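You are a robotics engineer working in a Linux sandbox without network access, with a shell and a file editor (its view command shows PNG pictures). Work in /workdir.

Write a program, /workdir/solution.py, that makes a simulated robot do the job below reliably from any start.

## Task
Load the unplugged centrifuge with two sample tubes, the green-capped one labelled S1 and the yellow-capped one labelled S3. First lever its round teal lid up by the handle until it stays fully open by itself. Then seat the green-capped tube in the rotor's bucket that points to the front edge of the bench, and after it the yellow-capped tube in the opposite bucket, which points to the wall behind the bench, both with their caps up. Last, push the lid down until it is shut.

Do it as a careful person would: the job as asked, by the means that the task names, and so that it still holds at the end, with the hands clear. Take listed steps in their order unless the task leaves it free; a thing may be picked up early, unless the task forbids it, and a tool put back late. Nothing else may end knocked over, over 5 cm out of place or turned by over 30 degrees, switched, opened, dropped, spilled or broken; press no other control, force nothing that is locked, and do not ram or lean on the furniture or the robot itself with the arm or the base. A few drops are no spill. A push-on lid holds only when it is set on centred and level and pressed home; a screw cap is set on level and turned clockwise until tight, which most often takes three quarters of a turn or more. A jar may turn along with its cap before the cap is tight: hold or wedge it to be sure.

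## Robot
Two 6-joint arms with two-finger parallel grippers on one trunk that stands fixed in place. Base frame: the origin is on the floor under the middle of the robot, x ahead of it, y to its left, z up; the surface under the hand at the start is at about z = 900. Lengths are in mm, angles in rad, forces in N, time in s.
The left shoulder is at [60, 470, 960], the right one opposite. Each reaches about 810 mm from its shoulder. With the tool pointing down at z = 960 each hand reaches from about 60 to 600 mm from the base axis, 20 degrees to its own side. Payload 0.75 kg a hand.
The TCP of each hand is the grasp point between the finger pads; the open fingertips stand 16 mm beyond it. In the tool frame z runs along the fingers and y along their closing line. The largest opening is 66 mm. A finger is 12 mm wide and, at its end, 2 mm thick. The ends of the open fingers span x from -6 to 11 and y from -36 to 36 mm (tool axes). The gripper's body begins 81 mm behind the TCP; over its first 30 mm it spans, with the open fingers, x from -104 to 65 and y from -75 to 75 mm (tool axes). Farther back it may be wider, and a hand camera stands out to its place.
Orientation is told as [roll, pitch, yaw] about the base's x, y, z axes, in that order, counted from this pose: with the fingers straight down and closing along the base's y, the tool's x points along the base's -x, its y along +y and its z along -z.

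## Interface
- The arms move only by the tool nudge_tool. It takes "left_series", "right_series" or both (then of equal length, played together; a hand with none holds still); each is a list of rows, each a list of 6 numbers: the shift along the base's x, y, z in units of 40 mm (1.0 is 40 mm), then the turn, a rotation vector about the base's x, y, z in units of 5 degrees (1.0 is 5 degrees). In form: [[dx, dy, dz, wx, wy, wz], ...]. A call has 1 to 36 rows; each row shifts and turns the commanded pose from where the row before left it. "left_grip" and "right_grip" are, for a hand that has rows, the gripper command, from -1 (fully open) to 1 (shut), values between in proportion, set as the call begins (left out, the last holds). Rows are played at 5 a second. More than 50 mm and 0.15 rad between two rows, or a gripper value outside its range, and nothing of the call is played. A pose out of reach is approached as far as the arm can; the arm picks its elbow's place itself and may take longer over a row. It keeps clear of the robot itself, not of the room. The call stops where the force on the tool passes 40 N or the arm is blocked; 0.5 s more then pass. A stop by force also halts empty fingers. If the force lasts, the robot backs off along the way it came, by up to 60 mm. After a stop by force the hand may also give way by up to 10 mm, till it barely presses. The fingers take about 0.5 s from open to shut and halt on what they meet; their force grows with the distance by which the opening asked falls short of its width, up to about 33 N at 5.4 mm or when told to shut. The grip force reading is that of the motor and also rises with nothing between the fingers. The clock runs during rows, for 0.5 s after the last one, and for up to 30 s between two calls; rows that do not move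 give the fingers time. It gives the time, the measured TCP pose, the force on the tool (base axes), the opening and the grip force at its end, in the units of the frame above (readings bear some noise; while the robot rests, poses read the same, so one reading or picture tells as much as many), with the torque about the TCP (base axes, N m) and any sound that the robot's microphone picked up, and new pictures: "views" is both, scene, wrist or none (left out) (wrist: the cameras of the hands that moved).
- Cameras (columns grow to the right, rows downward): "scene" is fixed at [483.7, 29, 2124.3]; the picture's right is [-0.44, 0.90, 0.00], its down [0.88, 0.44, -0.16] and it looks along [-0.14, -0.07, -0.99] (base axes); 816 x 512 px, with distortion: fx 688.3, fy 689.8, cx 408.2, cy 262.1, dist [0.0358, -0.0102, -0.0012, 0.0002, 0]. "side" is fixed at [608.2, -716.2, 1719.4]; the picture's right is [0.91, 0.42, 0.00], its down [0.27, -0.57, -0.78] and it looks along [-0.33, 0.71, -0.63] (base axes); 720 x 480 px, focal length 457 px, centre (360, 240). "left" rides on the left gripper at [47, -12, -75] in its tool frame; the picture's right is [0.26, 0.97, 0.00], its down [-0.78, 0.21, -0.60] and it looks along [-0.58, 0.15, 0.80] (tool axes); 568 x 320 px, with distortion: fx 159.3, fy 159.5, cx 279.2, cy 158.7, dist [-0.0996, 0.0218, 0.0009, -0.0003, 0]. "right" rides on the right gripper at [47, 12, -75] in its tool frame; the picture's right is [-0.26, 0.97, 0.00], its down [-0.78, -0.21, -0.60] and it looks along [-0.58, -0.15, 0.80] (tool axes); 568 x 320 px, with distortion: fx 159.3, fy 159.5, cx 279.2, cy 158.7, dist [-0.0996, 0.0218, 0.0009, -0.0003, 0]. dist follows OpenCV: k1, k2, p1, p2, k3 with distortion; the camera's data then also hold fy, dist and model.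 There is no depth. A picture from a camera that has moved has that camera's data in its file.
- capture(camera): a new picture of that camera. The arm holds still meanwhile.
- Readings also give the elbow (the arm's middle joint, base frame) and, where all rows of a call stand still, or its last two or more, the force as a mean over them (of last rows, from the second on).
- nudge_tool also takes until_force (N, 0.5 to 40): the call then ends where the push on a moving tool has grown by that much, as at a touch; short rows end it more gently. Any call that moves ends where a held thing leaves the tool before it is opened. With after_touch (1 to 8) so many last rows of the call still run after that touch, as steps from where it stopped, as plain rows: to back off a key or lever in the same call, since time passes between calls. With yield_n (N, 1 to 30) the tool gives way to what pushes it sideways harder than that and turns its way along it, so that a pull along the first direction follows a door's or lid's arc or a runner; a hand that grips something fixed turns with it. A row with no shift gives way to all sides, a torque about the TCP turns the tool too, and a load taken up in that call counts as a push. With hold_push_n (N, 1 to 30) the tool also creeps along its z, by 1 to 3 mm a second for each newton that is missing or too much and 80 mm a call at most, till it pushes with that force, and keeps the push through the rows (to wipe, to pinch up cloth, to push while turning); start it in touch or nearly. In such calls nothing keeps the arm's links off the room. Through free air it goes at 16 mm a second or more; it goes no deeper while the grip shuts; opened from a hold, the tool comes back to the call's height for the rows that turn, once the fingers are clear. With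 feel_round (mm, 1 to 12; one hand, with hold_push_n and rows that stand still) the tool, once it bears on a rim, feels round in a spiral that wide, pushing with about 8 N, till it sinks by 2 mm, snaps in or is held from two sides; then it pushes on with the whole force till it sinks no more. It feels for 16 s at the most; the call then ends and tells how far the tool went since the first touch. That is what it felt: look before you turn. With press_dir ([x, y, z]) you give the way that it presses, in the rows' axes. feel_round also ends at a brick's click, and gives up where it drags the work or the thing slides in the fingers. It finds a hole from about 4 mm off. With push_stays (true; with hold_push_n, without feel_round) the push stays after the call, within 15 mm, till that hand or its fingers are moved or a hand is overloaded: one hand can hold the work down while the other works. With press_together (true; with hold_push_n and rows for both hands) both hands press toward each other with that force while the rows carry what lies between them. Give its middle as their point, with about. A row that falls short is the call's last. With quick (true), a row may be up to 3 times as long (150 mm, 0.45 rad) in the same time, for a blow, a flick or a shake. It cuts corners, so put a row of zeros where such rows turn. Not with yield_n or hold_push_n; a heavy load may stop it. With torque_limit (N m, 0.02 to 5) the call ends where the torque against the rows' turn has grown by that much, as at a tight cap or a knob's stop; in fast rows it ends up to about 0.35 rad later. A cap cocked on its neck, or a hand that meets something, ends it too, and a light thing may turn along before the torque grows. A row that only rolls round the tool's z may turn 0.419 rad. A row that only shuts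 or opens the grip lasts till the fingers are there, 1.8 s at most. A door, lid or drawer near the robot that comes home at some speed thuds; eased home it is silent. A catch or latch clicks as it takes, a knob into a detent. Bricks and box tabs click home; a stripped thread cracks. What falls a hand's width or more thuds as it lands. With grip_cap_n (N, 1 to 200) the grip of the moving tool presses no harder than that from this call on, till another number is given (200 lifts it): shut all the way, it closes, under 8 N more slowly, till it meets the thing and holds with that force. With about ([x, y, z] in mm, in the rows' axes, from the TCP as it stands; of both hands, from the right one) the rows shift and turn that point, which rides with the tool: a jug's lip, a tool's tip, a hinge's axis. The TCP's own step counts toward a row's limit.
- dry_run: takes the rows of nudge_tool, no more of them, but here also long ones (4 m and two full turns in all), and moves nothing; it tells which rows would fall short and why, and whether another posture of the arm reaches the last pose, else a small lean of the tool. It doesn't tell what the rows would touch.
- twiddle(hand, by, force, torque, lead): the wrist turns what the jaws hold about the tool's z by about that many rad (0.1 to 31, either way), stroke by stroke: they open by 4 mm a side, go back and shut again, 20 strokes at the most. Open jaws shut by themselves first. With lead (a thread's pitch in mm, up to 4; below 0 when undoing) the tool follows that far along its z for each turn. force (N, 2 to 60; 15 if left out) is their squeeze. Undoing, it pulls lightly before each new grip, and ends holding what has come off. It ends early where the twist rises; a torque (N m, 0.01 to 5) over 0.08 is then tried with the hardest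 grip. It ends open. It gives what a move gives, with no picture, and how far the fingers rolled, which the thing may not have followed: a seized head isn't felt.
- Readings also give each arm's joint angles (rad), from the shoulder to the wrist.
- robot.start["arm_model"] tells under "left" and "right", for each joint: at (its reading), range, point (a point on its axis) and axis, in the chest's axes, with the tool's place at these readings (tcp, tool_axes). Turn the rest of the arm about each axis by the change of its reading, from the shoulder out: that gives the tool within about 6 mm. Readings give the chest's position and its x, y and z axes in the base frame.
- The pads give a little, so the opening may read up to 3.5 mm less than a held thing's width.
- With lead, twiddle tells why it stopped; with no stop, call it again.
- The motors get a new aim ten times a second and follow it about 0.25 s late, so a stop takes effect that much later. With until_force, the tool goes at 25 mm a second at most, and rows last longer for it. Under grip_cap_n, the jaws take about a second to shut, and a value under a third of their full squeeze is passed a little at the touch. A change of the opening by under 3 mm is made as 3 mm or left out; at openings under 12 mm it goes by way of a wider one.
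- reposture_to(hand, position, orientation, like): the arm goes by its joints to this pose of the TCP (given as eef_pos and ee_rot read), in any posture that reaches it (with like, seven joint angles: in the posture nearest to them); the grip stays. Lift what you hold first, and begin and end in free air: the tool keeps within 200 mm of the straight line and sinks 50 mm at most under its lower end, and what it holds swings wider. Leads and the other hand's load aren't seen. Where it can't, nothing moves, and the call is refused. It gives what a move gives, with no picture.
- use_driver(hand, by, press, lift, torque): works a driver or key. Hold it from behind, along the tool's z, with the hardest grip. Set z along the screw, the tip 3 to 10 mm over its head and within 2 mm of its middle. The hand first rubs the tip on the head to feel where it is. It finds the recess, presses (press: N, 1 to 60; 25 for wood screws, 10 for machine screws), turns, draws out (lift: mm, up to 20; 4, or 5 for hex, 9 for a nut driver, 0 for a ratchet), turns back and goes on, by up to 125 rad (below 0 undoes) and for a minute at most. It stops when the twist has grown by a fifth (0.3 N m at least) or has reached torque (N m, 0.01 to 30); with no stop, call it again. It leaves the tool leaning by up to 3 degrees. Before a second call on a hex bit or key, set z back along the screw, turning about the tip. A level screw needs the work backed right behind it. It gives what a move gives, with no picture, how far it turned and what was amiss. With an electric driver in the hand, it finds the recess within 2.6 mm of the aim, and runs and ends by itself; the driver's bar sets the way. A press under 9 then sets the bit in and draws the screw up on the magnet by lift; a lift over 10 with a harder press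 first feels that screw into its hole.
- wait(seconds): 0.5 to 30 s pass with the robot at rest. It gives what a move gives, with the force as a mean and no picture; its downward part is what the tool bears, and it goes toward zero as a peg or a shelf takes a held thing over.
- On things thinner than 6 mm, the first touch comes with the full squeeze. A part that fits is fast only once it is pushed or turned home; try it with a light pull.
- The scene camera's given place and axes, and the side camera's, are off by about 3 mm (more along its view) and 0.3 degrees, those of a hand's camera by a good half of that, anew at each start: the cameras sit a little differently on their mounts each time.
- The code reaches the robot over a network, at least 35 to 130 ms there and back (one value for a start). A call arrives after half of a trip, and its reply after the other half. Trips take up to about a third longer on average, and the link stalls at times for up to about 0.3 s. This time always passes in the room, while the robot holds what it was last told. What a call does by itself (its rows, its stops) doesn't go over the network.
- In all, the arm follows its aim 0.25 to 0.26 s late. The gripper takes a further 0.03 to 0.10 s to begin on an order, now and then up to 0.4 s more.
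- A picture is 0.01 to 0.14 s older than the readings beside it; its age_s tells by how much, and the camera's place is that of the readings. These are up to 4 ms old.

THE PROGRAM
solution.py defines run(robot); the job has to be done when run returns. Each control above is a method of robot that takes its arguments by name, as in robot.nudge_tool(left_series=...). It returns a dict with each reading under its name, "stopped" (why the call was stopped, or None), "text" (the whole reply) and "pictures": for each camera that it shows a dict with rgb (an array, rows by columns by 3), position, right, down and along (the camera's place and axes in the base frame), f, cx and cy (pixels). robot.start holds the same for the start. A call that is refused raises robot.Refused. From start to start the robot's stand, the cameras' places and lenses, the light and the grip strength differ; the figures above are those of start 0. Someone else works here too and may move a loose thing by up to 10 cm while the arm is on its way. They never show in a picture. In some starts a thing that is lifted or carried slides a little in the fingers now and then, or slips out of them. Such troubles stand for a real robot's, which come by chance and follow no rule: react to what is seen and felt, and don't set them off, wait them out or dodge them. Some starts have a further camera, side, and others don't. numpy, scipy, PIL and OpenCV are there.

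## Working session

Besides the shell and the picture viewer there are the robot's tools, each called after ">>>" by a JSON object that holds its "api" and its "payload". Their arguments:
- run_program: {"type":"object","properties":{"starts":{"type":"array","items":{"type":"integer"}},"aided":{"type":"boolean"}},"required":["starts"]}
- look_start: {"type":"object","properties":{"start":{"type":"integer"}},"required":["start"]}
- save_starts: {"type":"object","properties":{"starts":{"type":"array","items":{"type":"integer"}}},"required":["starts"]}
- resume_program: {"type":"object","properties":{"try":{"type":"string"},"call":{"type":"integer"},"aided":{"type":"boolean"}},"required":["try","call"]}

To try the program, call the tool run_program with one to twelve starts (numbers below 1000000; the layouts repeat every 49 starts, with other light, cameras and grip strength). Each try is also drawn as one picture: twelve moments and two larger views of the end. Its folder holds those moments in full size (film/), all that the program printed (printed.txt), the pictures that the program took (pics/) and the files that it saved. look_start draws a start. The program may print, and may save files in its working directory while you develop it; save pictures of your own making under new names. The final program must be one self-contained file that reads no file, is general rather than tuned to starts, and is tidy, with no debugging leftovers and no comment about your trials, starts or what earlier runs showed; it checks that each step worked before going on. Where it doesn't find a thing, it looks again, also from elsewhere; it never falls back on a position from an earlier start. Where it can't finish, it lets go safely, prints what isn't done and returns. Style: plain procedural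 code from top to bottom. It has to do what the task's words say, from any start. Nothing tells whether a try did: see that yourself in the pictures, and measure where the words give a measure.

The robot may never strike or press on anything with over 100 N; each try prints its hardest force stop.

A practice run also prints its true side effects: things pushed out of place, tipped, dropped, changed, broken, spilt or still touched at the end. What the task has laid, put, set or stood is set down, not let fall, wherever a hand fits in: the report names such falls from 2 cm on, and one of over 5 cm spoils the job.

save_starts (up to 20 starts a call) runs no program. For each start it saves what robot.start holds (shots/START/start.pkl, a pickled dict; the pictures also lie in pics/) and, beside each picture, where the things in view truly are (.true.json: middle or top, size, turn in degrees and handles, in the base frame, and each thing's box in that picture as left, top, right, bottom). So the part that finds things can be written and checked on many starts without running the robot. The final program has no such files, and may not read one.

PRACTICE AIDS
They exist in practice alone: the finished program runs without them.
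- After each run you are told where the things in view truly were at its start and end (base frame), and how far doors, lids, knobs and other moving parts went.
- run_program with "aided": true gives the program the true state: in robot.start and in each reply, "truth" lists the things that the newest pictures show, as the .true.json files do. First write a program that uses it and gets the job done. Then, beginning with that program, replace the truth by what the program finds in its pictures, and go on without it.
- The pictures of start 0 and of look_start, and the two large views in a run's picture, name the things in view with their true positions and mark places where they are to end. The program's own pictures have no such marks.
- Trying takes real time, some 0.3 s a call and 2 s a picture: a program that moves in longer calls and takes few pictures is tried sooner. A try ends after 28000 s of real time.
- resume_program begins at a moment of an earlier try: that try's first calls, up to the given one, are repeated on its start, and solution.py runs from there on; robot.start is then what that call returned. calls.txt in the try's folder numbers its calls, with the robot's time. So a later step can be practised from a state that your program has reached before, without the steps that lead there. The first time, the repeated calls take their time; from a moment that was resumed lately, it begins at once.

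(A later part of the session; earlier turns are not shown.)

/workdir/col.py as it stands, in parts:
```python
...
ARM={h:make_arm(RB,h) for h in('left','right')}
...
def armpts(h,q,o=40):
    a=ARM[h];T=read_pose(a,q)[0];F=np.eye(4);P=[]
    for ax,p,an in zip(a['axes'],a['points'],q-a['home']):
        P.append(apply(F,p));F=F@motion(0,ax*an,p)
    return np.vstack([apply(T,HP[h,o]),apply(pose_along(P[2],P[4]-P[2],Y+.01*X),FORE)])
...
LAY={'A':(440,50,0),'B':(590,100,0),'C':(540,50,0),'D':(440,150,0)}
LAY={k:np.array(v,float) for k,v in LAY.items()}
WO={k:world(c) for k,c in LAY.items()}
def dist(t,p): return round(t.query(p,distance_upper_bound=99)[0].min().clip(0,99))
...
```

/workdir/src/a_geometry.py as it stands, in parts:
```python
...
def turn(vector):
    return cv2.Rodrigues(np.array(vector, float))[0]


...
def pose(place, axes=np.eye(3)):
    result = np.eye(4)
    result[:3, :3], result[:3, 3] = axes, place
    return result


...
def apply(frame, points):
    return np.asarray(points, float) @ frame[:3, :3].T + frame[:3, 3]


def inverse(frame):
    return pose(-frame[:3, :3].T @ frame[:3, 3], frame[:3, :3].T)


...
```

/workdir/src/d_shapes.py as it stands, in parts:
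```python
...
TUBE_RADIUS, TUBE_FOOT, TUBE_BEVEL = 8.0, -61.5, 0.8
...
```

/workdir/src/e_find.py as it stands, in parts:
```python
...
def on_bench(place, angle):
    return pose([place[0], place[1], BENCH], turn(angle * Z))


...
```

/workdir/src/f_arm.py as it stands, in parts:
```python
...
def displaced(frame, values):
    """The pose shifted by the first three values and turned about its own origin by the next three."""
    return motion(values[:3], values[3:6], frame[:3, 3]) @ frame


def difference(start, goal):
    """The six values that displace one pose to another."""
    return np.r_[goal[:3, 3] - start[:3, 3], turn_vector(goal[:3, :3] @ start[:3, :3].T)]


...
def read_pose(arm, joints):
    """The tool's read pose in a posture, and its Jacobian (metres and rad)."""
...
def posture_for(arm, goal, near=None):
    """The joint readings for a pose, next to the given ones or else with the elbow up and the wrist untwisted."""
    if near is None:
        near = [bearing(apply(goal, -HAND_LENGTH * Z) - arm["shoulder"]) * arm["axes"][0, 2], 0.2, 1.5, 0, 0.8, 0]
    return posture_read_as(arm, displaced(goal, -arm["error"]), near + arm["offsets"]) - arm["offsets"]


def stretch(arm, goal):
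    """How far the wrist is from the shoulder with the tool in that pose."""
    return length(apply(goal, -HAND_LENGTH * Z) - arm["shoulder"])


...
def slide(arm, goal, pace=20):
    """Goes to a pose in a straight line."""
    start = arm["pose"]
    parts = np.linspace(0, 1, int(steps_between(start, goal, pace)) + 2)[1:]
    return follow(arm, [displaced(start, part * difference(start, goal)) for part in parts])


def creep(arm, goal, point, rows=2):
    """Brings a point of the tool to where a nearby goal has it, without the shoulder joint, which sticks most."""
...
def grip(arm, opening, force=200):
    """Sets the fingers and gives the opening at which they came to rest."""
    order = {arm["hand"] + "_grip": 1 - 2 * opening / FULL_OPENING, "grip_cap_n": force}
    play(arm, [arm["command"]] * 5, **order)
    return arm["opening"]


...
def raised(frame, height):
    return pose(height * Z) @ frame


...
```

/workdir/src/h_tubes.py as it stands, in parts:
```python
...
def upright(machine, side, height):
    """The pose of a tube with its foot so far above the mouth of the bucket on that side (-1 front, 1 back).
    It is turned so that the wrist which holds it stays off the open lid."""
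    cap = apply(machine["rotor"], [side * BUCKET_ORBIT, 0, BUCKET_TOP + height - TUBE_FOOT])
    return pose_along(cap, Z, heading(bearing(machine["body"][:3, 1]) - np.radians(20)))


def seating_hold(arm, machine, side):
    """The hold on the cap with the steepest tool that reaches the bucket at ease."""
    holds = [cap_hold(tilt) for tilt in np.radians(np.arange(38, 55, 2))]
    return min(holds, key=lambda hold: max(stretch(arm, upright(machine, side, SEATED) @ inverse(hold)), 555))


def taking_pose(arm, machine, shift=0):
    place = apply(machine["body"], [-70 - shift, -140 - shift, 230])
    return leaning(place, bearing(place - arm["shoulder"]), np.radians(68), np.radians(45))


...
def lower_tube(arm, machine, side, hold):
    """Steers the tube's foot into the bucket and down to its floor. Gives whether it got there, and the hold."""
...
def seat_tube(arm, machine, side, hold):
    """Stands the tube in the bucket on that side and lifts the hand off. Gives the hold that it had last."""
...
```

```bash
cd /workdir && cat src/h_tubes.py src/i_run.py dev/harness.py build.py pr.sh
```

```text
# ---------------------------------------------------------------- the tubes
# Only the right hand reaches the stand and only the left one both buckets, so each tube is handed over.

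BODY_HOLD = 44.0                    # how far from its cap the right hand takes a tube
TIP_CLEARANCE = 2.0
TUBE_GRIP = 25
SEATED = BUCKET_FLOOR - BUCKET_TOP


def holding(arm):
    return TUBE_RADIUS < arm["opening"] < 2 * CAP_RADIUS + 3


def body_hold(tilt):
    """A tube's pose in the tool's frame when it is taken from above with the tool tilted toward its foot."""
    way = X * np.cos(tilt) - Z * np.sin(tilt)
    depth = FINGER_TIP - (TUBE_RADIUS - TIP_CLEARANCE - 6 * abs(np.sin(tilt))) / np.cos(tilt)
    return pose_along([PAD[0], 0, depth] + BODY_HOLD * way, way, Y)


def cap_hold(tilt):
    """A tube's pose in the tool's frame when it hangs upright by its cap from a tool with that tilt."""
    return pose_along(PAD, -X * np.sin(tilt) - Z * np.cos(tilt), Y)


def hover_over(arm, tube, hold, stand):
    """Brings the hand above the place of a lying tube. Tells whether it has seen the stand where it should be."""
    target = tube if over_stand(stand, apply(tube, -BODY_HOLD * Z)) else lying(apply(stand, [-45, 0, 40]), np.pi)
    swing(arm, target @ inverse(hold) @ pose([-15, 0, -90]))
    arm["doubt"] = max(arm["doubt"], 0.7)
    seen = locate_hand(arm, look(arm), stand_outline, stand, 0.45)
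    if seen and target is not tube:
        swing(arm, tube @ inverse(hold) @ pose([-15, 0, -90]))
    return seen


def pick_tube(arm, tube, stand):
    """Lifts a lying tube. Gives its pose in the tool's frame, or None."""
    holds = [body_hold(tilt) for tilt in np.radians([12, 16, 20, 24, 28, 6, 0, -6, -12])]
    hold = min(holds, key=lambda hold: max(stretch(arm, tube @ inverse(hold)), 565))
    grip(arm, FULL_OPENING)
    if stretch(arm, tube @ inverse(hold)) > WRIST_REACH or not hover_over(arm, tube, hold, stand):
        return None
    for distance in (35, 8, 0):
        view = look(arm)
        locate_hand(arm, hiding(view, placed(inverse(arm["pose"]) @ tube, tube_solids())), stand_outline, stand, 0.45)
        tube, share = fit_lying_tube(moved_view(view, arm["pose"]), tube, 1.5 + 0.1 * distance, 2)
        grasp = backed(tube @ inverse(hold), distance)
        if share < 0.3:
            return None
        if distance == 8:
            grip(arm, 36)
        if distance > 0:
            settle(arm, grasp, 8, 1.5 + 0.1 * distance)
    home_in(arm, grasp, 0.9)
    grip(arm, 0, TUBE_GRIP)
    DBG(arm, grasp, 'gripped')
    hold = inverse(arm["pose"]) @ tube
    slide(arm, backed(raised(arm["pose"], 30), 50), 10)
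    if not holding(arm):
        return None
    seen, share = fit_held_tube(look(arm), hold, 2, 0.06)
    return seen if share > 0.3 else hold


def put_back(arm, tube, hold, stand):
    """Lays the tube down where it was taken from."""
    hover_over(arm, tube, hold, stand)
    settle(arm, raised(tube @ inverse(hold), 10), 8, 2)
    home_in(arm, raised(tube @ inverse(hold), 1.5), 1.5)
    grip(arm, 36)
    slide(arm, backed(arm["pose"], 70), 10)


def upright(machine, side, height):
    """The pose of a tube with its foot so far above the mouth of the bucket on that side (-1 front, 1 back).
    It is turned so that the wrist which holds it stays off the open lid."""
    cap = apply(machine["rotor"], [side * BUCKET_ORBIT, 0, BUCKET_TOP + height - TUBE_FOOT])
    return pose_along(cap, Z, heading(bearing(machine["body"][:3, 1]) - np.radians(20)))


def seating_hold(arm, machine, side):
    """The hold on the cap with the steepest tool that reaches the bucket at ease."""
    holds = [cap_hold(tilt) for tilt in np.radians(np.arange(38, 55, 2))]
    return min(holds, key=lambda hold: max(stretch(arm, upright(machine, side, SEATED) @ inverse(hold)), 555))


def taking_pose(arm, machine, shift=0):
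    place = apply(machine["body"], [-70 - shift, -140 - shift, 230])
    return leaning(place, bearing(place - arm["shoulder"]), np.radians(68), np.radians(45))


def meet(right, left, machine, giving):
    """Brings the left hand beside the centrifuge, where the right one reaches the pose giving from it at ease."""
    poses = [taking_pose(left, machine, shift) for shift in (0, 10, 20, 30, 40)]
    swing(left, min(poses, key=lambda tool: max(stretch(left, tool), stretch(right, tool @ giving), 565)))


def hand_over(right, left, machine, given, wanted):
    """Brings the cap of the tube in the right hand between the left fingers. Gives its pose in these, or None."""
    giving = wanted @ inverse(given)
    grip(left, 50)
    meet(right, left, machine, giving)
    swing(right, backed(left["pose"], -65) @ giving)
    for distance, doubt in ((25, 10), (0, 4), (0, 2), (0, 2), (0, 2)):
        hold, share = fit_held_tube(look(left), inverse(left["pose"]) @ right["pose"] @ given, doubt, 0.06)
        if share < 0.3 or not holding(right):
            slide(right, backed(left["pose"], -65) @ giving)
            return None
        believe(right, left["pose"] @ hold @ inverse(given))
        goal, miss = backed(left["pose"], -distance) @ giving, length(hold[:3, 3] - PAD)
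        DBG(right, goal, 'miss %.1f' % miss)
        if miss < 1.5:
            break
        elif miss < 6:
            creep(right, goal, given[:3, 3])
        else:
            settle(right, goal, 8, 1 + 0.1 * distance, given[:3, 3])
    grip(left, 0, TUBE_GRIP)
    DBG(left, None, 'gripped')
    if not holding(left):
        grip(left, 50)
        slide(right, backed(left["pose"], -65) @ giving)
        return None
    grip(right, 40)
    slide(right, right["pose"] @ pose([-45, 0, -45]), 10)
    seen, share = fit_held_tube(look(left), hold, 2, 0.06)
    return seen if share > 0.3 else hold


def hand_back(right, left, machine, given, hold):
    """Takes the tube from the left hand into the right one again."""
    giving = hold @ inverse(given)
    grip(right, 40)
    meet(right, left, machine, giving)
    swing(right, left["pose"] @ giving @ pose([-45, 0, -45]))
    settle(right, left["pose"] @ giving, 8, 1.5)
    grip(right, 0, TUBE_GRIP)
    grip(left if holding(right) else right, 50)
    slide(right, backed(left["pose"], -65) @ giving)


def look_into_chamber(arm, machine, hold):
    """Corrects the hand's pose and the rotor's angle by the hand's picture of the chamber. Gives the picture."""
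    view, spread = look(arm), hand_spread(arm)
    clear = hiding(view, placed(hold, tube_solids()), 2)

    def state(values):
        return displaced(arm["pose"], spread @ values[:6]), machine["rotor"] @ pose(0, turn(values[6] * Z))

    def outlines(values):
        tool, rotor = state(values)
        return [chamber_outline(seen_from(rotor, moved_view(clear, tool)))]

    fit = fit_outlines(outlines, [1] * 6 + [0.03], 3)
    if fit["share"] < 0.35:
        return None
    tool, machine["rotor"] = state(fit["values"])
    believe(arm, tool)
    return view


def lower_tube(arm, machine, side, hold):
    """Steers the tube's foot into the bucket and down to its floor. Gives whether it got there, and the hold."""
    pushes = 0
    for _ in range(30):
        view = look_into_chamber(arm, machine, hold)
        if view is None or not holding(arm):
            break
        seen, share = fit_held_tube(view, hold, 2, 0.06)
        if share > 0.4 and length(apply(seen, TUBE_FOOT * Z) - apply(hold, TUBE_FOOT * Z)) > 2.5:
            hold = seen
        foot = apply(hold, TUBE_FOOT * Z)
        offset = apply(arm["pose"], foot) - apply(upright(machine, side, 0), TUBE_FOOT * Z)
        aside, height = length(offset[:2]), offset[2]
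        DBG(arm, None, 'foot %s seen %s %.2f' % (offset, apply(seen, TUBE_FOOT * Z) - foot, share))
        if height < SEATED + 6 and aside < 5:
            return True, hold
        if height > 25 or (height > 8 and aside > 4):
            settle(arm, upright(machine, side, 15) @ inverse(hold), 8, 2, foot)
            continue
        if height < -2 and aside < 5:
            aim = max(height - 12, SEATED + 3)
        elif height < 7 and aside < 1 and pushes < 2:
            aim, pushes = -7, pushes + 1
        else:
            aim, pushes = 4, 0
        if aim > 0 and height < 1.5:
            creep(arm, raised(arm["pose"], 7 - height), foot)
        else:
            creep(arm, upright(machine, side, aim) @ inverse(hold), foot, 3)
    return False, hold


def seat_tube(arm, machine, side, hold):
    """Stands the tube in the bucket on that side and lifts the hand off. Gives the hold that it had last."""
    swing(arm, upright(machine, side, 62) @ pose(0, turn(-0.2 * Y)) @ inverse(hold))
    down, hold = lower_tube(arm, machine, side, hold)
    if down:
        grip(arm, 32)
    foot = apply(hold, TUBE_FOOT * Z)
    for goal in [raised(arm["pose"], height) for height in (12, 24, 36)]:
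        creep(arm, goal, foot)
    slide(arm, upright(machine, side, 62) @ pose(0, turn(-0.2 * Y)) @ inverse(hold), 10)
    return hold


def tube_seated(view, machine, colour, side):
    """Whether the picture shows the cap of that colour where it is when its tube stands in the bucket."""
    tube = upright(machine, side, SEATED)
    pixels = project(view, apply(tube, drum(0.6 * CAP_RADIUS, -2, 2)))[0][None]
    return sample(coloured(view, colour).astype(np.uint8), pixels, cv2.INTER_NEAREST).mean() > 0.3


def load_tube(right, left, machine, colour, side):
    for _ in range(5):
        tube, stand = survey_tube(right, colour)
        if tube is None:
            return False
        given = pick_tube(right, tube, stand)
        hold = None if given is None else hand_over(right, left, machine, given, seating_hold(left, machine, side))
        if hold is not None:
            swing(right, right["tool"])
            hold = seat_tube(left, machine, side, hold)
        if holding(left):
            hand_back(right, left, machine, given, hold)
        if holding(right):
            put_back(right, tube, given, stand)
        swing(right, right["tool"])
        swing(left, backed(taking_pose(left, machine), 150))
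        if holding(left) or not survey_centrifuge(left, machine):
            return False
        if tube_seated(scene_view(left["robot"]), machine, colour, side):
            return True
    return False

# ---------------------------------------------------------------- the job

def do_job(left, right, undone):
    """Takes the steps in their order and strikes each from the list once it has been checked."""
    machine = {}
    if not survey_centrifuge(left, machine) or not open_lid(left, machine):
        return
    undone.pop(0)
    pass_over_lid(left, backed(taking_pose(left, machine), 150))
    for colour, side in (("green", -1), ("yellow", 1)):
        DBG and checkpoint(colour, L=left, R=right, M=machine)
        if not load_tube(right, left, machine, colour, side):
            return
        undone.pop(0)
    DBG and checkpoint('shut', L=left, R=right, M=machine)
    if shut_lid(left, machine):
        undone.pop(0)
        swing(left, raised(left["tool"], 50))


def run(robot):
    left, right = make_arm(robot, "left"), make_arm(robot, "right")
    undone = ["open the lid", "seat the green-capped tube", "seat the yellow-capped tube", "shut the lid"]
    try:
        do_job(left, right, undone)
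    except (RuntimeError, robot.Refused) as trouble:
        print("Stopped:", trouble)
    print("Not done: " + ", ".join(undone) if undone else "Done: both tubes are seated and the lid is shut.")

# ======== development harness
import pickle, time, traceback
np.set_printoptions(precision=1,suppress=True,linewidth=200)
VERB=True;LOG=[];DEV={'truth':{}, 'n':0}
class Spy:
    def __init__(s,r):
        s.r=r;s.start=dict(r.start)
        if 'arm_model' not in s.start: s.start['arm_model']=AM0
        s.note('start',{},s.start)
    def note(s,name,kw,rep):
        for t in rep.get('truth',[]) or []: DEV['truth'].setdefault(t['name'],[])
        if rep.get('truth'):
            for n in set(t['name'] for t in rep['truth']): DEV['truth'][n]=[t for t in rep['truth'] if t['name']==n]
        DEV['last']=rep
        if 'left_eef_pos' in rep: DEV['read']=rep
        LOG.append((DEV['n'],name,kw,{k:v for k,v in rep.items() if k!='pictures'}))
        snd=[l for l in rep['text'].split('\n') if 'sound' in l or 'hear' in l or 'microph' in l]
        if rep.get('stopped') or snd: print('  [%d] t=%s'%(DEV['n'],rep.get('time')),rep.get('stopped') or '',snd or '')
    def __getattr__(s,name):
        f=getattr(s.r,name)
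        if name=='Refused' or not callable(f): return f
        def g(**kw):
            rep=f(**kw);DEV['n']+=1;s.note(name,kw,rep);return rep
        return g
def truth(n): return DEV['truth'].get(n,[])
def show(arm,goal=None,tag=''):
    d=difference(goal,arm['pose']) if goal is not None else np.zeros(6)
    print('[%d]'%DEV['n'],tag,arm['hand'][0],'t',DEV['read']['time'],arm['pose'][:3,3],*(('err',d[:3],np.degrees(d[3:])) if goal is not None else ()),'F',np.round(DEV['read'][arm['hand']+'_wrist_force']),'gap',arm['opening'],'q',np.round(arm['joints'],2).tolist())
DBG=show
def checkpoint(name,**kw):
    st={k:({a:b for a,b in v.items() if a!='robot'} if isinstance(v,dict) else v) for k,v in kw.items()}
    pickle.dump(st,open('state_%s.pkl'%name,'wb'));print('CHECKPOINT',name,DEV['n'])
def restored(robot):
    st=pickle.loads(STATE)
    for v in st.values():
        if isinstance(v,dict) and 'hand' in v: v['robot']=robot
    return st
_believe=believe
def believe(arm,tool):
    d=difference(arm['pose'],tool);_believe(arm,tool)
    if VERB: print('    believe',arm['hand'][0],d[:3],np.degrees(d[3:]),'offsets',np.degrees(arm['offsets']),arm['error'][:3])
if 'run' in globals(): main=run
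def run(robot):
    t=time.time()
    try: main(Spy(robot))
    except Exception: print(traceback.format_exc())
    pickle.dump(LOG,open('log.pkl','wb'))
    print('real',round(time.time()-t),'calls',DEV['n'])
    print('\n'*3000)
_fit=fit_outlines
def fit_outlines(outlines,spread,searches=2):
    f=_fit(outlines,spread,searches)
    if searches and DEV['n']:
        ims={}
        for view,edges in outlines(f['values']):
            k=id(view['rgb']);s=2
            if k not in ims:
                im=view['rgb'][:,:,::-1].copy();im[view['hidden']>0]=im[view['hidden']>0]*0.85+(25,0,0)
                ims[k]=cv2.resize(im.clip(0,255).astype('uint8'),None,fx=s,fy=s,interpolation=cv2.INTER_CUBIC)
            px,n,w=traced(view,edges);ok=(w>0)&in_sight(view,px[None])[0]
            for u in (px[ok]+.5)*s-.5: cv2.circle(ims[k],tuple(np.round(u*16).astype(int).tolist()),10,(0,0,255),-1,cv2.LINE_AA,4)
        DEV['k']=DEV.get('k',0)+1
        for i,im in enumerate(ims.values()):
            cv2.putText(im,'%d share %.2f sup %.0f'%(DEV['n'],f['share'],f['support']),(420,400),0,0.6,(0,255,255),1)
            cv2.imwrite('fit_%03d_%03d_%d.jpg'%(DEV['n'],DEV['k'],i),im,[1,92])
        if VERB: print('    fit[%d] share %.2f sup %.0f'%(DEV['n'],f['share'],f['support']),f['values']/spread)
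    return f
def tr(tag=''):
    print('   TRUTH',tag,[(t['centre'],t['tilt']) for t in truth('tube cap') if t['centre'][2]>945],[t['centre'] for t in truth('sample tube') if t['centre'][2]>945],[(t['centre'],t['now']) for t in truth('centrifuge rotor')])
import sys,glob,pickle
s=''.join(open(f).read()+'\n' for f in sorted(glob.glob('/workdir/src/*.py'))).rstrip('\n')+'\n'
if len(sys.argv)>1:
    s+=open('/workdir/dev/harness.py').read()+'AM0='+repr(pickle.load(open('/workdir/shots/0/start.pkl','rb'))['arm_model'])+'\n'
    for a in sys.argv[1:]: s+=('STATE='+repr(open(a,'rb').read())+'\n') if a.endswith('.pkl') else open(f'/workdir/dev/{a}.py').read()
else: s=''.join(l for l in s.splitlines(True) if not l.lstrip().startswith('DBG'))
open('/workdir/solution.py','w').write(s); compile(s,'s','exec')
#!/bin/bash
grep . /workdir/runs/$1/printed.txt | tr -s ' ' | tr -d ',' | cut -c1-${2:-170}
```

```bash
cd /workdir && cat x11.py col.py dv.py mont.py dev/p5.py
```

```text
from col import *
L,R=ARM['left'],ARM['right']
def path(h,goals,W,o=40,other=None):
    qs=[posture_for(ARM[h],g) if np.ndim(g)==2 else g for g in goals]
    return [min(dist(W,armpts(h,q,o)) for q in np.linspace(a,b,16)) for a,b in zip(qs,qs[1:])]
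for k,C in LAY.items():
    c=on_bench(C,0);M={'body':c,'rotor':c};Wt=backed(taking_pose(L,M),150)
    for side in(-1,1):
        h=seating_hold(L,M,side);A=upright(M,side,62)@pose(0,turn(-0.2*Y))@inverse(h);T=taking_pose(L,M)
        qs=np.linspace(posture_for(L,T),posture_for(L,A),12)
        print(k,side,round(np.degrees(np.arccos(-A[2,2]))),round(stretch(L,A)),round(stretch(L,upright(M,side,15)@inverse(h))),path('left',[T,A,Wt,T],WO[k]),min(apply(read_pose(L,q)[0]@h,TUBE_FOOT*Z)[2] for q in qs).round())
    P=backed(lid_push(L,c,LID_FULLY_OPEN),90)
    via=[leaning(L['shoulder']+380*heading(w)+440*Z,w,np.radians(65)) for w in[bearing(apply(t,-200*Z)-L['shoulder']) for t in(Wt,P)]]
    print('  ',path('left',[Wt]+via+[P],WO[k],16),path('left',[raised(backed(lid_push(L,c,0),70),50),raised(L['tool'],50)],world(C,0),16),posture_for(L,Wt))
from dv import *
from scipy.spatial import cKDTree, ConvexHull
class RB: start=load(0)
ARM={h:make_arm(RB,h) for h in('left','right')}
rng=np.random.default_rng(0)
def surf(c,d=6):
    h=ConvexHull(c);P=[c]
    for s in h.simplices:
        a,b,e=c[s];n=int(np.linalg.norm(np.cross(b-a,e-a))/2/d/d)+1
        P.append(rng.dirichlet([.7]*3,n)@c[s])
    return np.vstack(P)
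def handpts(h,o):
    sg=-1 if h=='left' else 1
    S=finger_solids(o)+[box((-22,-75,-110),(22,75,-81)),box((-28,-30,-215),(25,30,-110)),box((-104,-21,-125),(-60,21,-85)),box((-60,-21,-150),(-20,21,-115)),box((43,sg*4,-93),(65,sg*24,-76)),box((20,sg*4,-110),(50,sg*24,-90))]
    return np.vstack([surf(s) for s in S])
HP={(h,o):handpts(h,o) for h in ARM for o in(16,40,66)}
def armpts(h,q,o=40):
    a=ARM[h];T=read_pose(a,q)[0];F=np.eye(4);P=[]
    for ax,p,an in zip(a['axes'],a['points'],q-a['home']):
        P.append(apply(F,p));F=F@motion(0,ax*an,p)
    return np.vstack([apply(T,HP[h,o]),apply(pose_along(P[2],P[4]-P[2],Y+.01*X),FORE)])
FORE=surf(drum(28,0,300),10)
LID=np.vstack([surf(drum(117.5,1057,1070),8),surf(box((-48,-93,1066),(48,-83,1106))),surf(box((-8,-128,1025),(8,-115,1066)))])
BODY=np.vstack([surf(box((-120,-136,900),(120,136,960)),10)]+[[r*heading(a)+z*Z for a in np.linspace(0,6.28,130)] for r in(100,116) for z in range(963,1054,6)]+[[108*heading(a)+1053*Z for a in np.linspace(0,6.28,130)]]+[surf(box((-44,110,1000),(44,145,1068)))]+[surf(drum(12,980,1012))+55*heading(k*np.pi/2) for k in range(4)])
def world(C,ang=100): return cKDTree(np.vstack([BODY,apply(motion(0,-X*np.radians(ang),np.array([0,134,1057.])),LID),surf(box((-53,-395,900),(40,-225,947)),8)])+C)
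LAY={'A':(440,50,0),'B':(590,100,0),'C':(540,50,0),'D':(440,150,0)}
LAY={k:np.array(v,float) for k,v in LAY.items()}
WO={k:world(c) for k,c in LAY.items()}
def dist(t,p): return round(t.query(p,distance_upper_bound=99)[0].min().clip(0,99))
def tool(p,az,t,roll=0):
    az,t,roll=np.radians([az,t,roll])
    return pose_along(p,heading(az)*np.sin(t)-Z*np.cos(t),heading(az+np.pi/2))@pose(0,turn(roll*Z))
def sols(h,G):
    a=ARM[h];out=[]
    for q4,q5,q6 in[(0,1,0),(0,1,2),(0,1,-2),(0,-1,0),(0,-1,2),(0,-1,-2)]:
        b=bearing(apply(G,-200*Z)-a['points'][1])*a['axes'][0][2]
        q=posture_for(a,G,[b,0,1.5,q4,q5,q6]);d=difference(read_pose(a,q)[0],G)
        if length(d[0])+200*length(d[1])<1 and not any(np.abs(q-o).max()<.05 for o in out): out.append(q)
    return sorted(out,key=lambda q:abs(q[3]))
import glob,os,sys,json,pickle,time

for f in sorted(glob.glob('/workdir/src/*.py')): exec(compile(open(f).read(),f,'exec'))
from mont import mont
from cam import loadpic,load,centre,STARTS
def draw(view,edges,s=2,im=None,col=(0,0,255)):
    if im is None:
        im=view['rgb'][:,:,::-1].copy(); im[view['hidden']>0]=im[view['hidden']>0]*0.8+(40,0,0)
        im=cv2.resize(im.clip(0,255).astype('uint8'),None,fx=s,fy=s,interpolation=cv2.INTER_CUBIC)
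    px,n,w=traced(view,edges); ok=(w>0)&in_sight(view,px[None])[0]
    for u in (px[ok]+.5)*s-.5: cv2.circle(im,tuple(np.round(u*16).astype(int)),12,col,-1,cv2.LINE_AA,4)
    return im
class Replay:
    def __init__(s,run):
        s.d=f'/workdir/runs/{run}/';s.log=pickle.load(open(s.d+'log.pkl','rb'))
        s.start=dict(s.log[0][3]);s.start['pictures']={c:loadpic(s.d+f'pics/000_{c}.png') for c in('left','right','scene')}
        s.n=0
    def file(s,n,cam): return sorted(glob.glob(s.d+f'pics/*_{cam}.png'))[s.pics(cam).index(n)]
    def capture(s,camera): return {'pictures':{camera:loadpic(s.file(s.n,camera))}}
    def pics(s,cam): return [0]+[e[0] for e in s.log if e[1]=='capture' and e[2]['camera']==cam]
    def look(s,arm,n):
        s.n=n
        for e in s.log:
            if e[0]<n and 'left_eef_pos' in e[3]: rep=e[3]
        take_reading(arm,rep);return look(arm)
import sys,cv2,numpy as np
def mont(files,out,cols,scale=1.0,labels=None):
    ims=[]
    for i,f in enumerate(files):
        im=cv2.imread(f) if isinstance(f,str) else f.copy()
        im=cv2.resize(im,None,fx=scale,fy=scale,interpolation=cv2.INTER_AREA if scale<1 else cv2.INTER_CUBIC)
        if labels: cv2.putText(im,str(labels[i]),(4,16),0,0.55,(0,255,255),1)
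        ims.append(im)
    h=max(i.shape[0] for i in ims);w=max(i.shape[1] for i in ims)
    rows=(len(ims)+cols-1)//cols
    M=np.zeros((rows*h,cols*w,3),np.uint8)
    for k,i in enumerate(ims):
        M[k//cols*h:k//cols*h+i.shape[0],k%cols*w:k%cols*w+i.shape[1]]=i
    cv2.imwrite(out,M)
def main(robot):
    st=restored(robot);L,R,M,hold=st['L'],st['R'],st['M'],st['hold'];side=-1
    hold,_=fit_held_tube(look(L),hold,3,.06);print(hold[:3,3],apply(hold,TUBE_FOOT*Z))
    swing(R,[R['tool']])
    def goal(h):
        S=seating_pose(L,M,side)
        return pose_along(seated(M,side)+(31.5+h)*Z,Z,S[:3,1])@inverse(hold)
    foot=apply(hold,TUBE_FOOT*Z)
    def where(tag):
        f=apply(inverse(M['rotor'])@L['pose'],foot)-[side*55,0,BUCKET_TOP]
        print(tag,'foot',f.round(2).tolist(),'cap',apply(inverse(M['rotor'])@L['pose'],hold[:3,3]),'mid',apply(inverse(M['rotor'])@L['pose']@hold,-29*Z),np.round(L['joints']*1000),L['side'])
    swing(L,[goal(65)]);look_into_chamber(L,M,hold);where('a');tr()
    for rep in range(3):
        settle(L,goal(16),8,2,foot);where('b');look_into_chamber(L,M,hold);where('b');tr()
        for h in(10,6,3,-3,-10,-18):
            creep(L,goal(h),foot);where(h);v=look_into_chamber(L,M,hold);where(h);tr()
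        h2,_=fit_held_tube(v,hold,1,.03);print(h2[:3,3],apply(h2,TUBE_FOOT*Z))
        for h in(-10,0,10): creep(L,goal(h),foot);where(h)
        slide(L,goal(50),8)
VERB=False
```

```bash
cd /workdir && cat > x15.py <<'E'
from col import *
np.set_printoptions(precision=0,suppress=True,linewidth=200)
L,R=ARM['left'],ARM['right']
for k,C in LAY.items():
    c=on_bench(C,0);M={'body':c,'rotor':c}
    for side in(-1,1):
        h=seating_hold(L,M,side);A=upright(M,side,62)@pose(0,turn(-0.2*Y))@inverse(h);T=taking_pose(L,M)
        qs=np.linspace(posture_for(L,T),posture_for(L,A),9)
        F=np.array([apply(read_pose(L,q)[0]@h,TUBE_FOOT*Z)-C for q in qs])
        print(k,side,[(int(np.hypot(*f[:2])),int(f[2])) for f in F])
E
python x15.py
```

```text
A -1 [(165, 1081), (152, 1071), (137, 1063), (120, 1058), (102, 1055), (85, 1056), (68, 1059), (53, 1065), (43, 1074)]
A 1 [(165, 1081), (150, 1074), (132, 1069), (114, 1065), (96, 1063), (79, 1063), (67, 1065), (61, 1069), (66, 1074)]
B -1 [(154, 1081), (138, 1076), (122, 1072), (105, 1069), (88, 1068), (72, 1068), (58, 1069), (47, 1071), (43, 1074)]
B 1 [(138, 1078), (121, 1074), (104, 1071), (88, 1070), (74, 1069), (64, 1069), (58, 1069), (59, 1071), (66, 1074)]
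C -1 [(159, 1081), (144, 1074), (128, 1069), (111, 1066), (94, 1064), (77, 1064), (61, 1066), (49, 1069), (43, 1074)]
C 1 [(143, 1078), (125, 1072), (107, 1068), (90, 1065), (75, 1064), (63, 1064), (57, 1066), (58, 1069), (66, 1074)]
D -1 [(161, 1081), (148, 1072), (134, 1066), (118, 1061), (101, 1059), (83, 1059), (67, 1062), (52, 1067), (43, 1074)]
D 1 [(161, 1081), (146, 1075), (129, 1071), (112, 1068), (95, 1066), (79, 1066), (67, 1068), (62, 1070), (66, 1074)]
```

```bash
cd /workdir && python - <<'E'
import re
s=open('src/h_tubes.py').read()
old=s[s.index('def seat_tube'):s.index('def tube_seated')]
new='''def seat_tube(arm, machine, side, hold):
    """Stands the tube in the bucket on that side and lifts the hand off. Gives the hold that it had last."""
    above = upright(machine, side, 80) @ pose(0, turn(-0.2 * Y))
    slide(arm, raised(arm["pose"], 25))
    slide(arm, above @ inverse(hold))
    down, hold = lower_tube(arm, machine, side, hold)
    if down:
        grip(arm, 32)
    foot = apply(hold, TUBE_FOOT * Z)
    for goal in [raised(arm["pose"], height) for height in (12, 24, 36)]:
        creep(arm, goal, foot)
    slide(arm, above @ inverse(hold), 10)
    return hold


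'''
s=s.replace(old,new)
open('src/h_tubes.py','w').write(s)
E
cat > x15.py <<'E'
from col import *
np.set_printoptions(precision=2,suppress=True,linewidth=200)
L,R=ARM['left'],ARM['right']
for k,C in LAY.items():
    c=on_bench(C,0);M={'body':c,'rotor':c}
    for side in(-1,1):
        h=seating_hold(L,M,side);A=upright(M,side,80)@pose(0,turn(-0.2*Y))@inverse(h);T=raised(taking_pose(L,M),25)
        q=posture_for(L,T);qs=[]
        for p in np.linspace(0,1,9):
            q=posture_for(L,displaced(T,p*difference(T,A)),q);qs.append(q)
        F=np.array([apply(read_pose(L,q)[0]@h,TUBE_FOOT*Z)-C for q in qs])
        print(k,side,F[:,2].min().round(),max(round(stretch(L,read_pose(L,q)[0])) for q in qs),min(dist(WO[k],armpts('left',q)) for q in qs),qs[0],qs[-1])
E
python x15.py; python build.py full
```

```text
A -1 1093.0 529 57 [ 1.07  0.33  1.22 -0.    0.4  -0.78] [ 1.12  0.17  1.24 -0.63  1.12  0.87]
A 1 1093.0 571 39 [ 1.07  0.33  1.22 -0.    0.4  -0.78] [ 0.91  0.42  0.88 -0.46  1.11  0.6 ]
B -1 1093.0 569 57 [ 0.84  0.54  0.89 -0.    0.53 -0.78] [ 0.77  0.37  0.95 -0.37  1.03  0.48]
B 1 1093.0 582 46 [ 0.84  0.54  0.89 -0.    0.53 -0.78] [ 0.64  0.59  0.76 -0.42  0.71  0.45]
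C -1 1093.0 576 57 [ 0.94  0.57  0.83 -0.    0.55 -0.78] [ 0.92  0.39  0.92 -0.48  1.1   0.63]
C 1 1093.0 577 46 [ 0.94  0.57  0.83 -0.    0.55 -0.78] [ 0.78  0.56  0.81 -0.59  0.76  0.64]
D -1 1093.0 460 57 [ 0.98  0.04  1.63 -0.    0.29 -0.78] [ 0.98 -0.13  1.61 -0.57  0.99  0.79]
D 1 1093.0 513 56 [ 0.98  0.04  1.63 -0.    0.29 -0.78] [ 0.75  0.12  1.32 -0.38  0.92  0.5 ]
```

>>> {"api": "run_program", "payload": {"starts": [0,1], "aided": true}}

```text
start 0: the program ran to its end; ended at 287 s after 152 calls; force stops 0; side effects: none; picture: runs/018_start0/film.png
truly, at the start (base frame, mm): centrifuge lid middle [440.0, 51.0, 1063.0], turned to -0.0 degrees (shut 0.0, open 100.0); sample tube middle [422.0, -200.0, 938.0], turned -90.0 degrees; left centrifuge bucket top [385.0, 50.0, 980.0], turned 0.0 degrees; sample tube middle [422.0, -320.0, 938.0], turned -90.0 degrees; notebook cover middle [390.0, 500.0, 912.0], turned to -0.0 degrees (shut 0.0, open 175.0); notebook middle [390.0, 500.0, 905.0], turned -90.0 degrees; tube cap middle [393.0, -320.0, 938.0], turned -90.0 degrees; bench centrifuge cord middle [457.0, 328.0, 911.0]; tube stand middle [440.0, -260.0, 915.0], turned -90.0 degrees; marker pen middle [550.0, 500.0, 909.0], turned -90.0 degrees; tube cap middle [393.0, -200.0, 938.0], turned -90.0 degrees
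truly, at the end (base frame, mm): centrifuge lid middle [440.0, 51.0, 1063.0], turned to -0.0 degrees (shut 0.0, open 100.0); sample tube middle [385.0, 52.0, 1012.0], turned -114.0 degrees; sample tube middle [495.0, 48.0, 1012.0], turned -120.0 degrees; notebook cover middle [390.0, 500.0, 912.0], turned to -0.0 degrees (shut 0.0, open 175.0); notebook middle [390.0, 500.0, 905.0], turned -90.0 degrees; tube stand middle [440.0, -260.0, 915.0], turned -90.0 degrees; bench centrifuge cord middle [457.0, 328.0, 911.0]; marker pen middle [550.0, 500.0, 909.0], turned -90.0 degrees
truly, parts that move: centrifuge lid turns from 0 (shut) to 100 (open) degrees: -0 at the start, -0 to 99.9 on the way, -0 at the end; notebook cover turns from 0 (shut) to 175 (open) degrees: -0 at the start, -0 to -0 on the way, -0 at the end; centrifuge rotor turns from 0 (shut) to 360 (open) degrees: -0 at the start, -2.6 to -0 on the way, -2.5 at the end; centrifuge start button slides from 0 (shut) to 3 (open) mm: -0 at the start, -0 to -0 on the way, -0 at the end; centrifuge stop button slides from 0 (shut) to 3 (open) mm: -0 at the start, -0 to -0 on the way, -0 at the end; centrifuge mains switch turns from -12 (shut) to 12 (open) degrees: -12 at the start, -12 to -12 on the way, -12 at the end; lid lock bolt slides from 0 (shut) to 20 (open) mm: -0 at the start, -0 to -0 on the way, -0 at the end

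start 1: the program ran to its end; ended at 323 s after 174 calls; force stops 0; side effects: none; picture: runs/018_start1/film.png
truly, at the start (base frame, mm): centrifuge lid middle [590.0, 101.0, 1063.0], turned to -0.0 degrees (shut 0.0, open 100.0); sample tube middle [572.0, -150.0, 938.0], turned -90.0 degrees; sample tube middle [572.0, -270.0, 938.0], turned -90.0 degrees; notebook cover middle [540.0, 550.0, 912.0], turned to -0.0 degrees (shut 0.0, open 175.0); notebook middle [540.0, 550.0, 905.0], turned -90.0 degrees; tube cap middle [543.0, -270.0, 938.0], turned -90.0 degrees; bench centrifuge cord middle [607.0, 378.0, 911.0]
truly, at the end (base frame, mm): centrifuge lid middle [590.0, 101.0, 1063.0], turned to -0.0 degrees (shut 0.0, open 100.0); sample tube middle [534.0, 100.0, 1012.0], turned -123.0 degrees; left centrifuge bucket top [535.0, 100.0, 980.0], turned 0.0 degrees; sample tube middle [645.0, 100.0, 1012.0], turned -121.0 degrees; notebook cover middle [540.0, 550.0, 912.0], turned to -0.0 degrees (shut 0.0, open 175.0); notebook middle [540.0, 550.0, 905.0], turned -90.0 degrees; bench centrifuge cord middle [607.0, 378.0, 911.0]
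truly, parts that move: centrifuge lid turns from 0 (shut) to 100 (open) degrees: -0 at the start, -0 to 100 on the way, -0 at the end; notebook cover turns from 0 (shut) to 175 (open) degrees: -0 at the start, -0 to -0 on the way, -0 at the end; centrifuge rotor turns from 0 (shut) to 360 (open) degrees: -0 at the start, -0.2 to 1.4 on the way, -0.2 at the end; centrifuge start button slides from 0 (shut) to 3 (open) mm: -0 at the start, -0 to -0 on the way, -0 at the end; centrifuge stop button slides from 0 (shut) to 3 (open) mm: -0 at the start, -0 to -0 on the way, -0 at the end; centrifuge mains switch turns from -12 (shut) to 12 (open) degrees: -12 at the start, -12 to -12 on the way, -12 at the end
```

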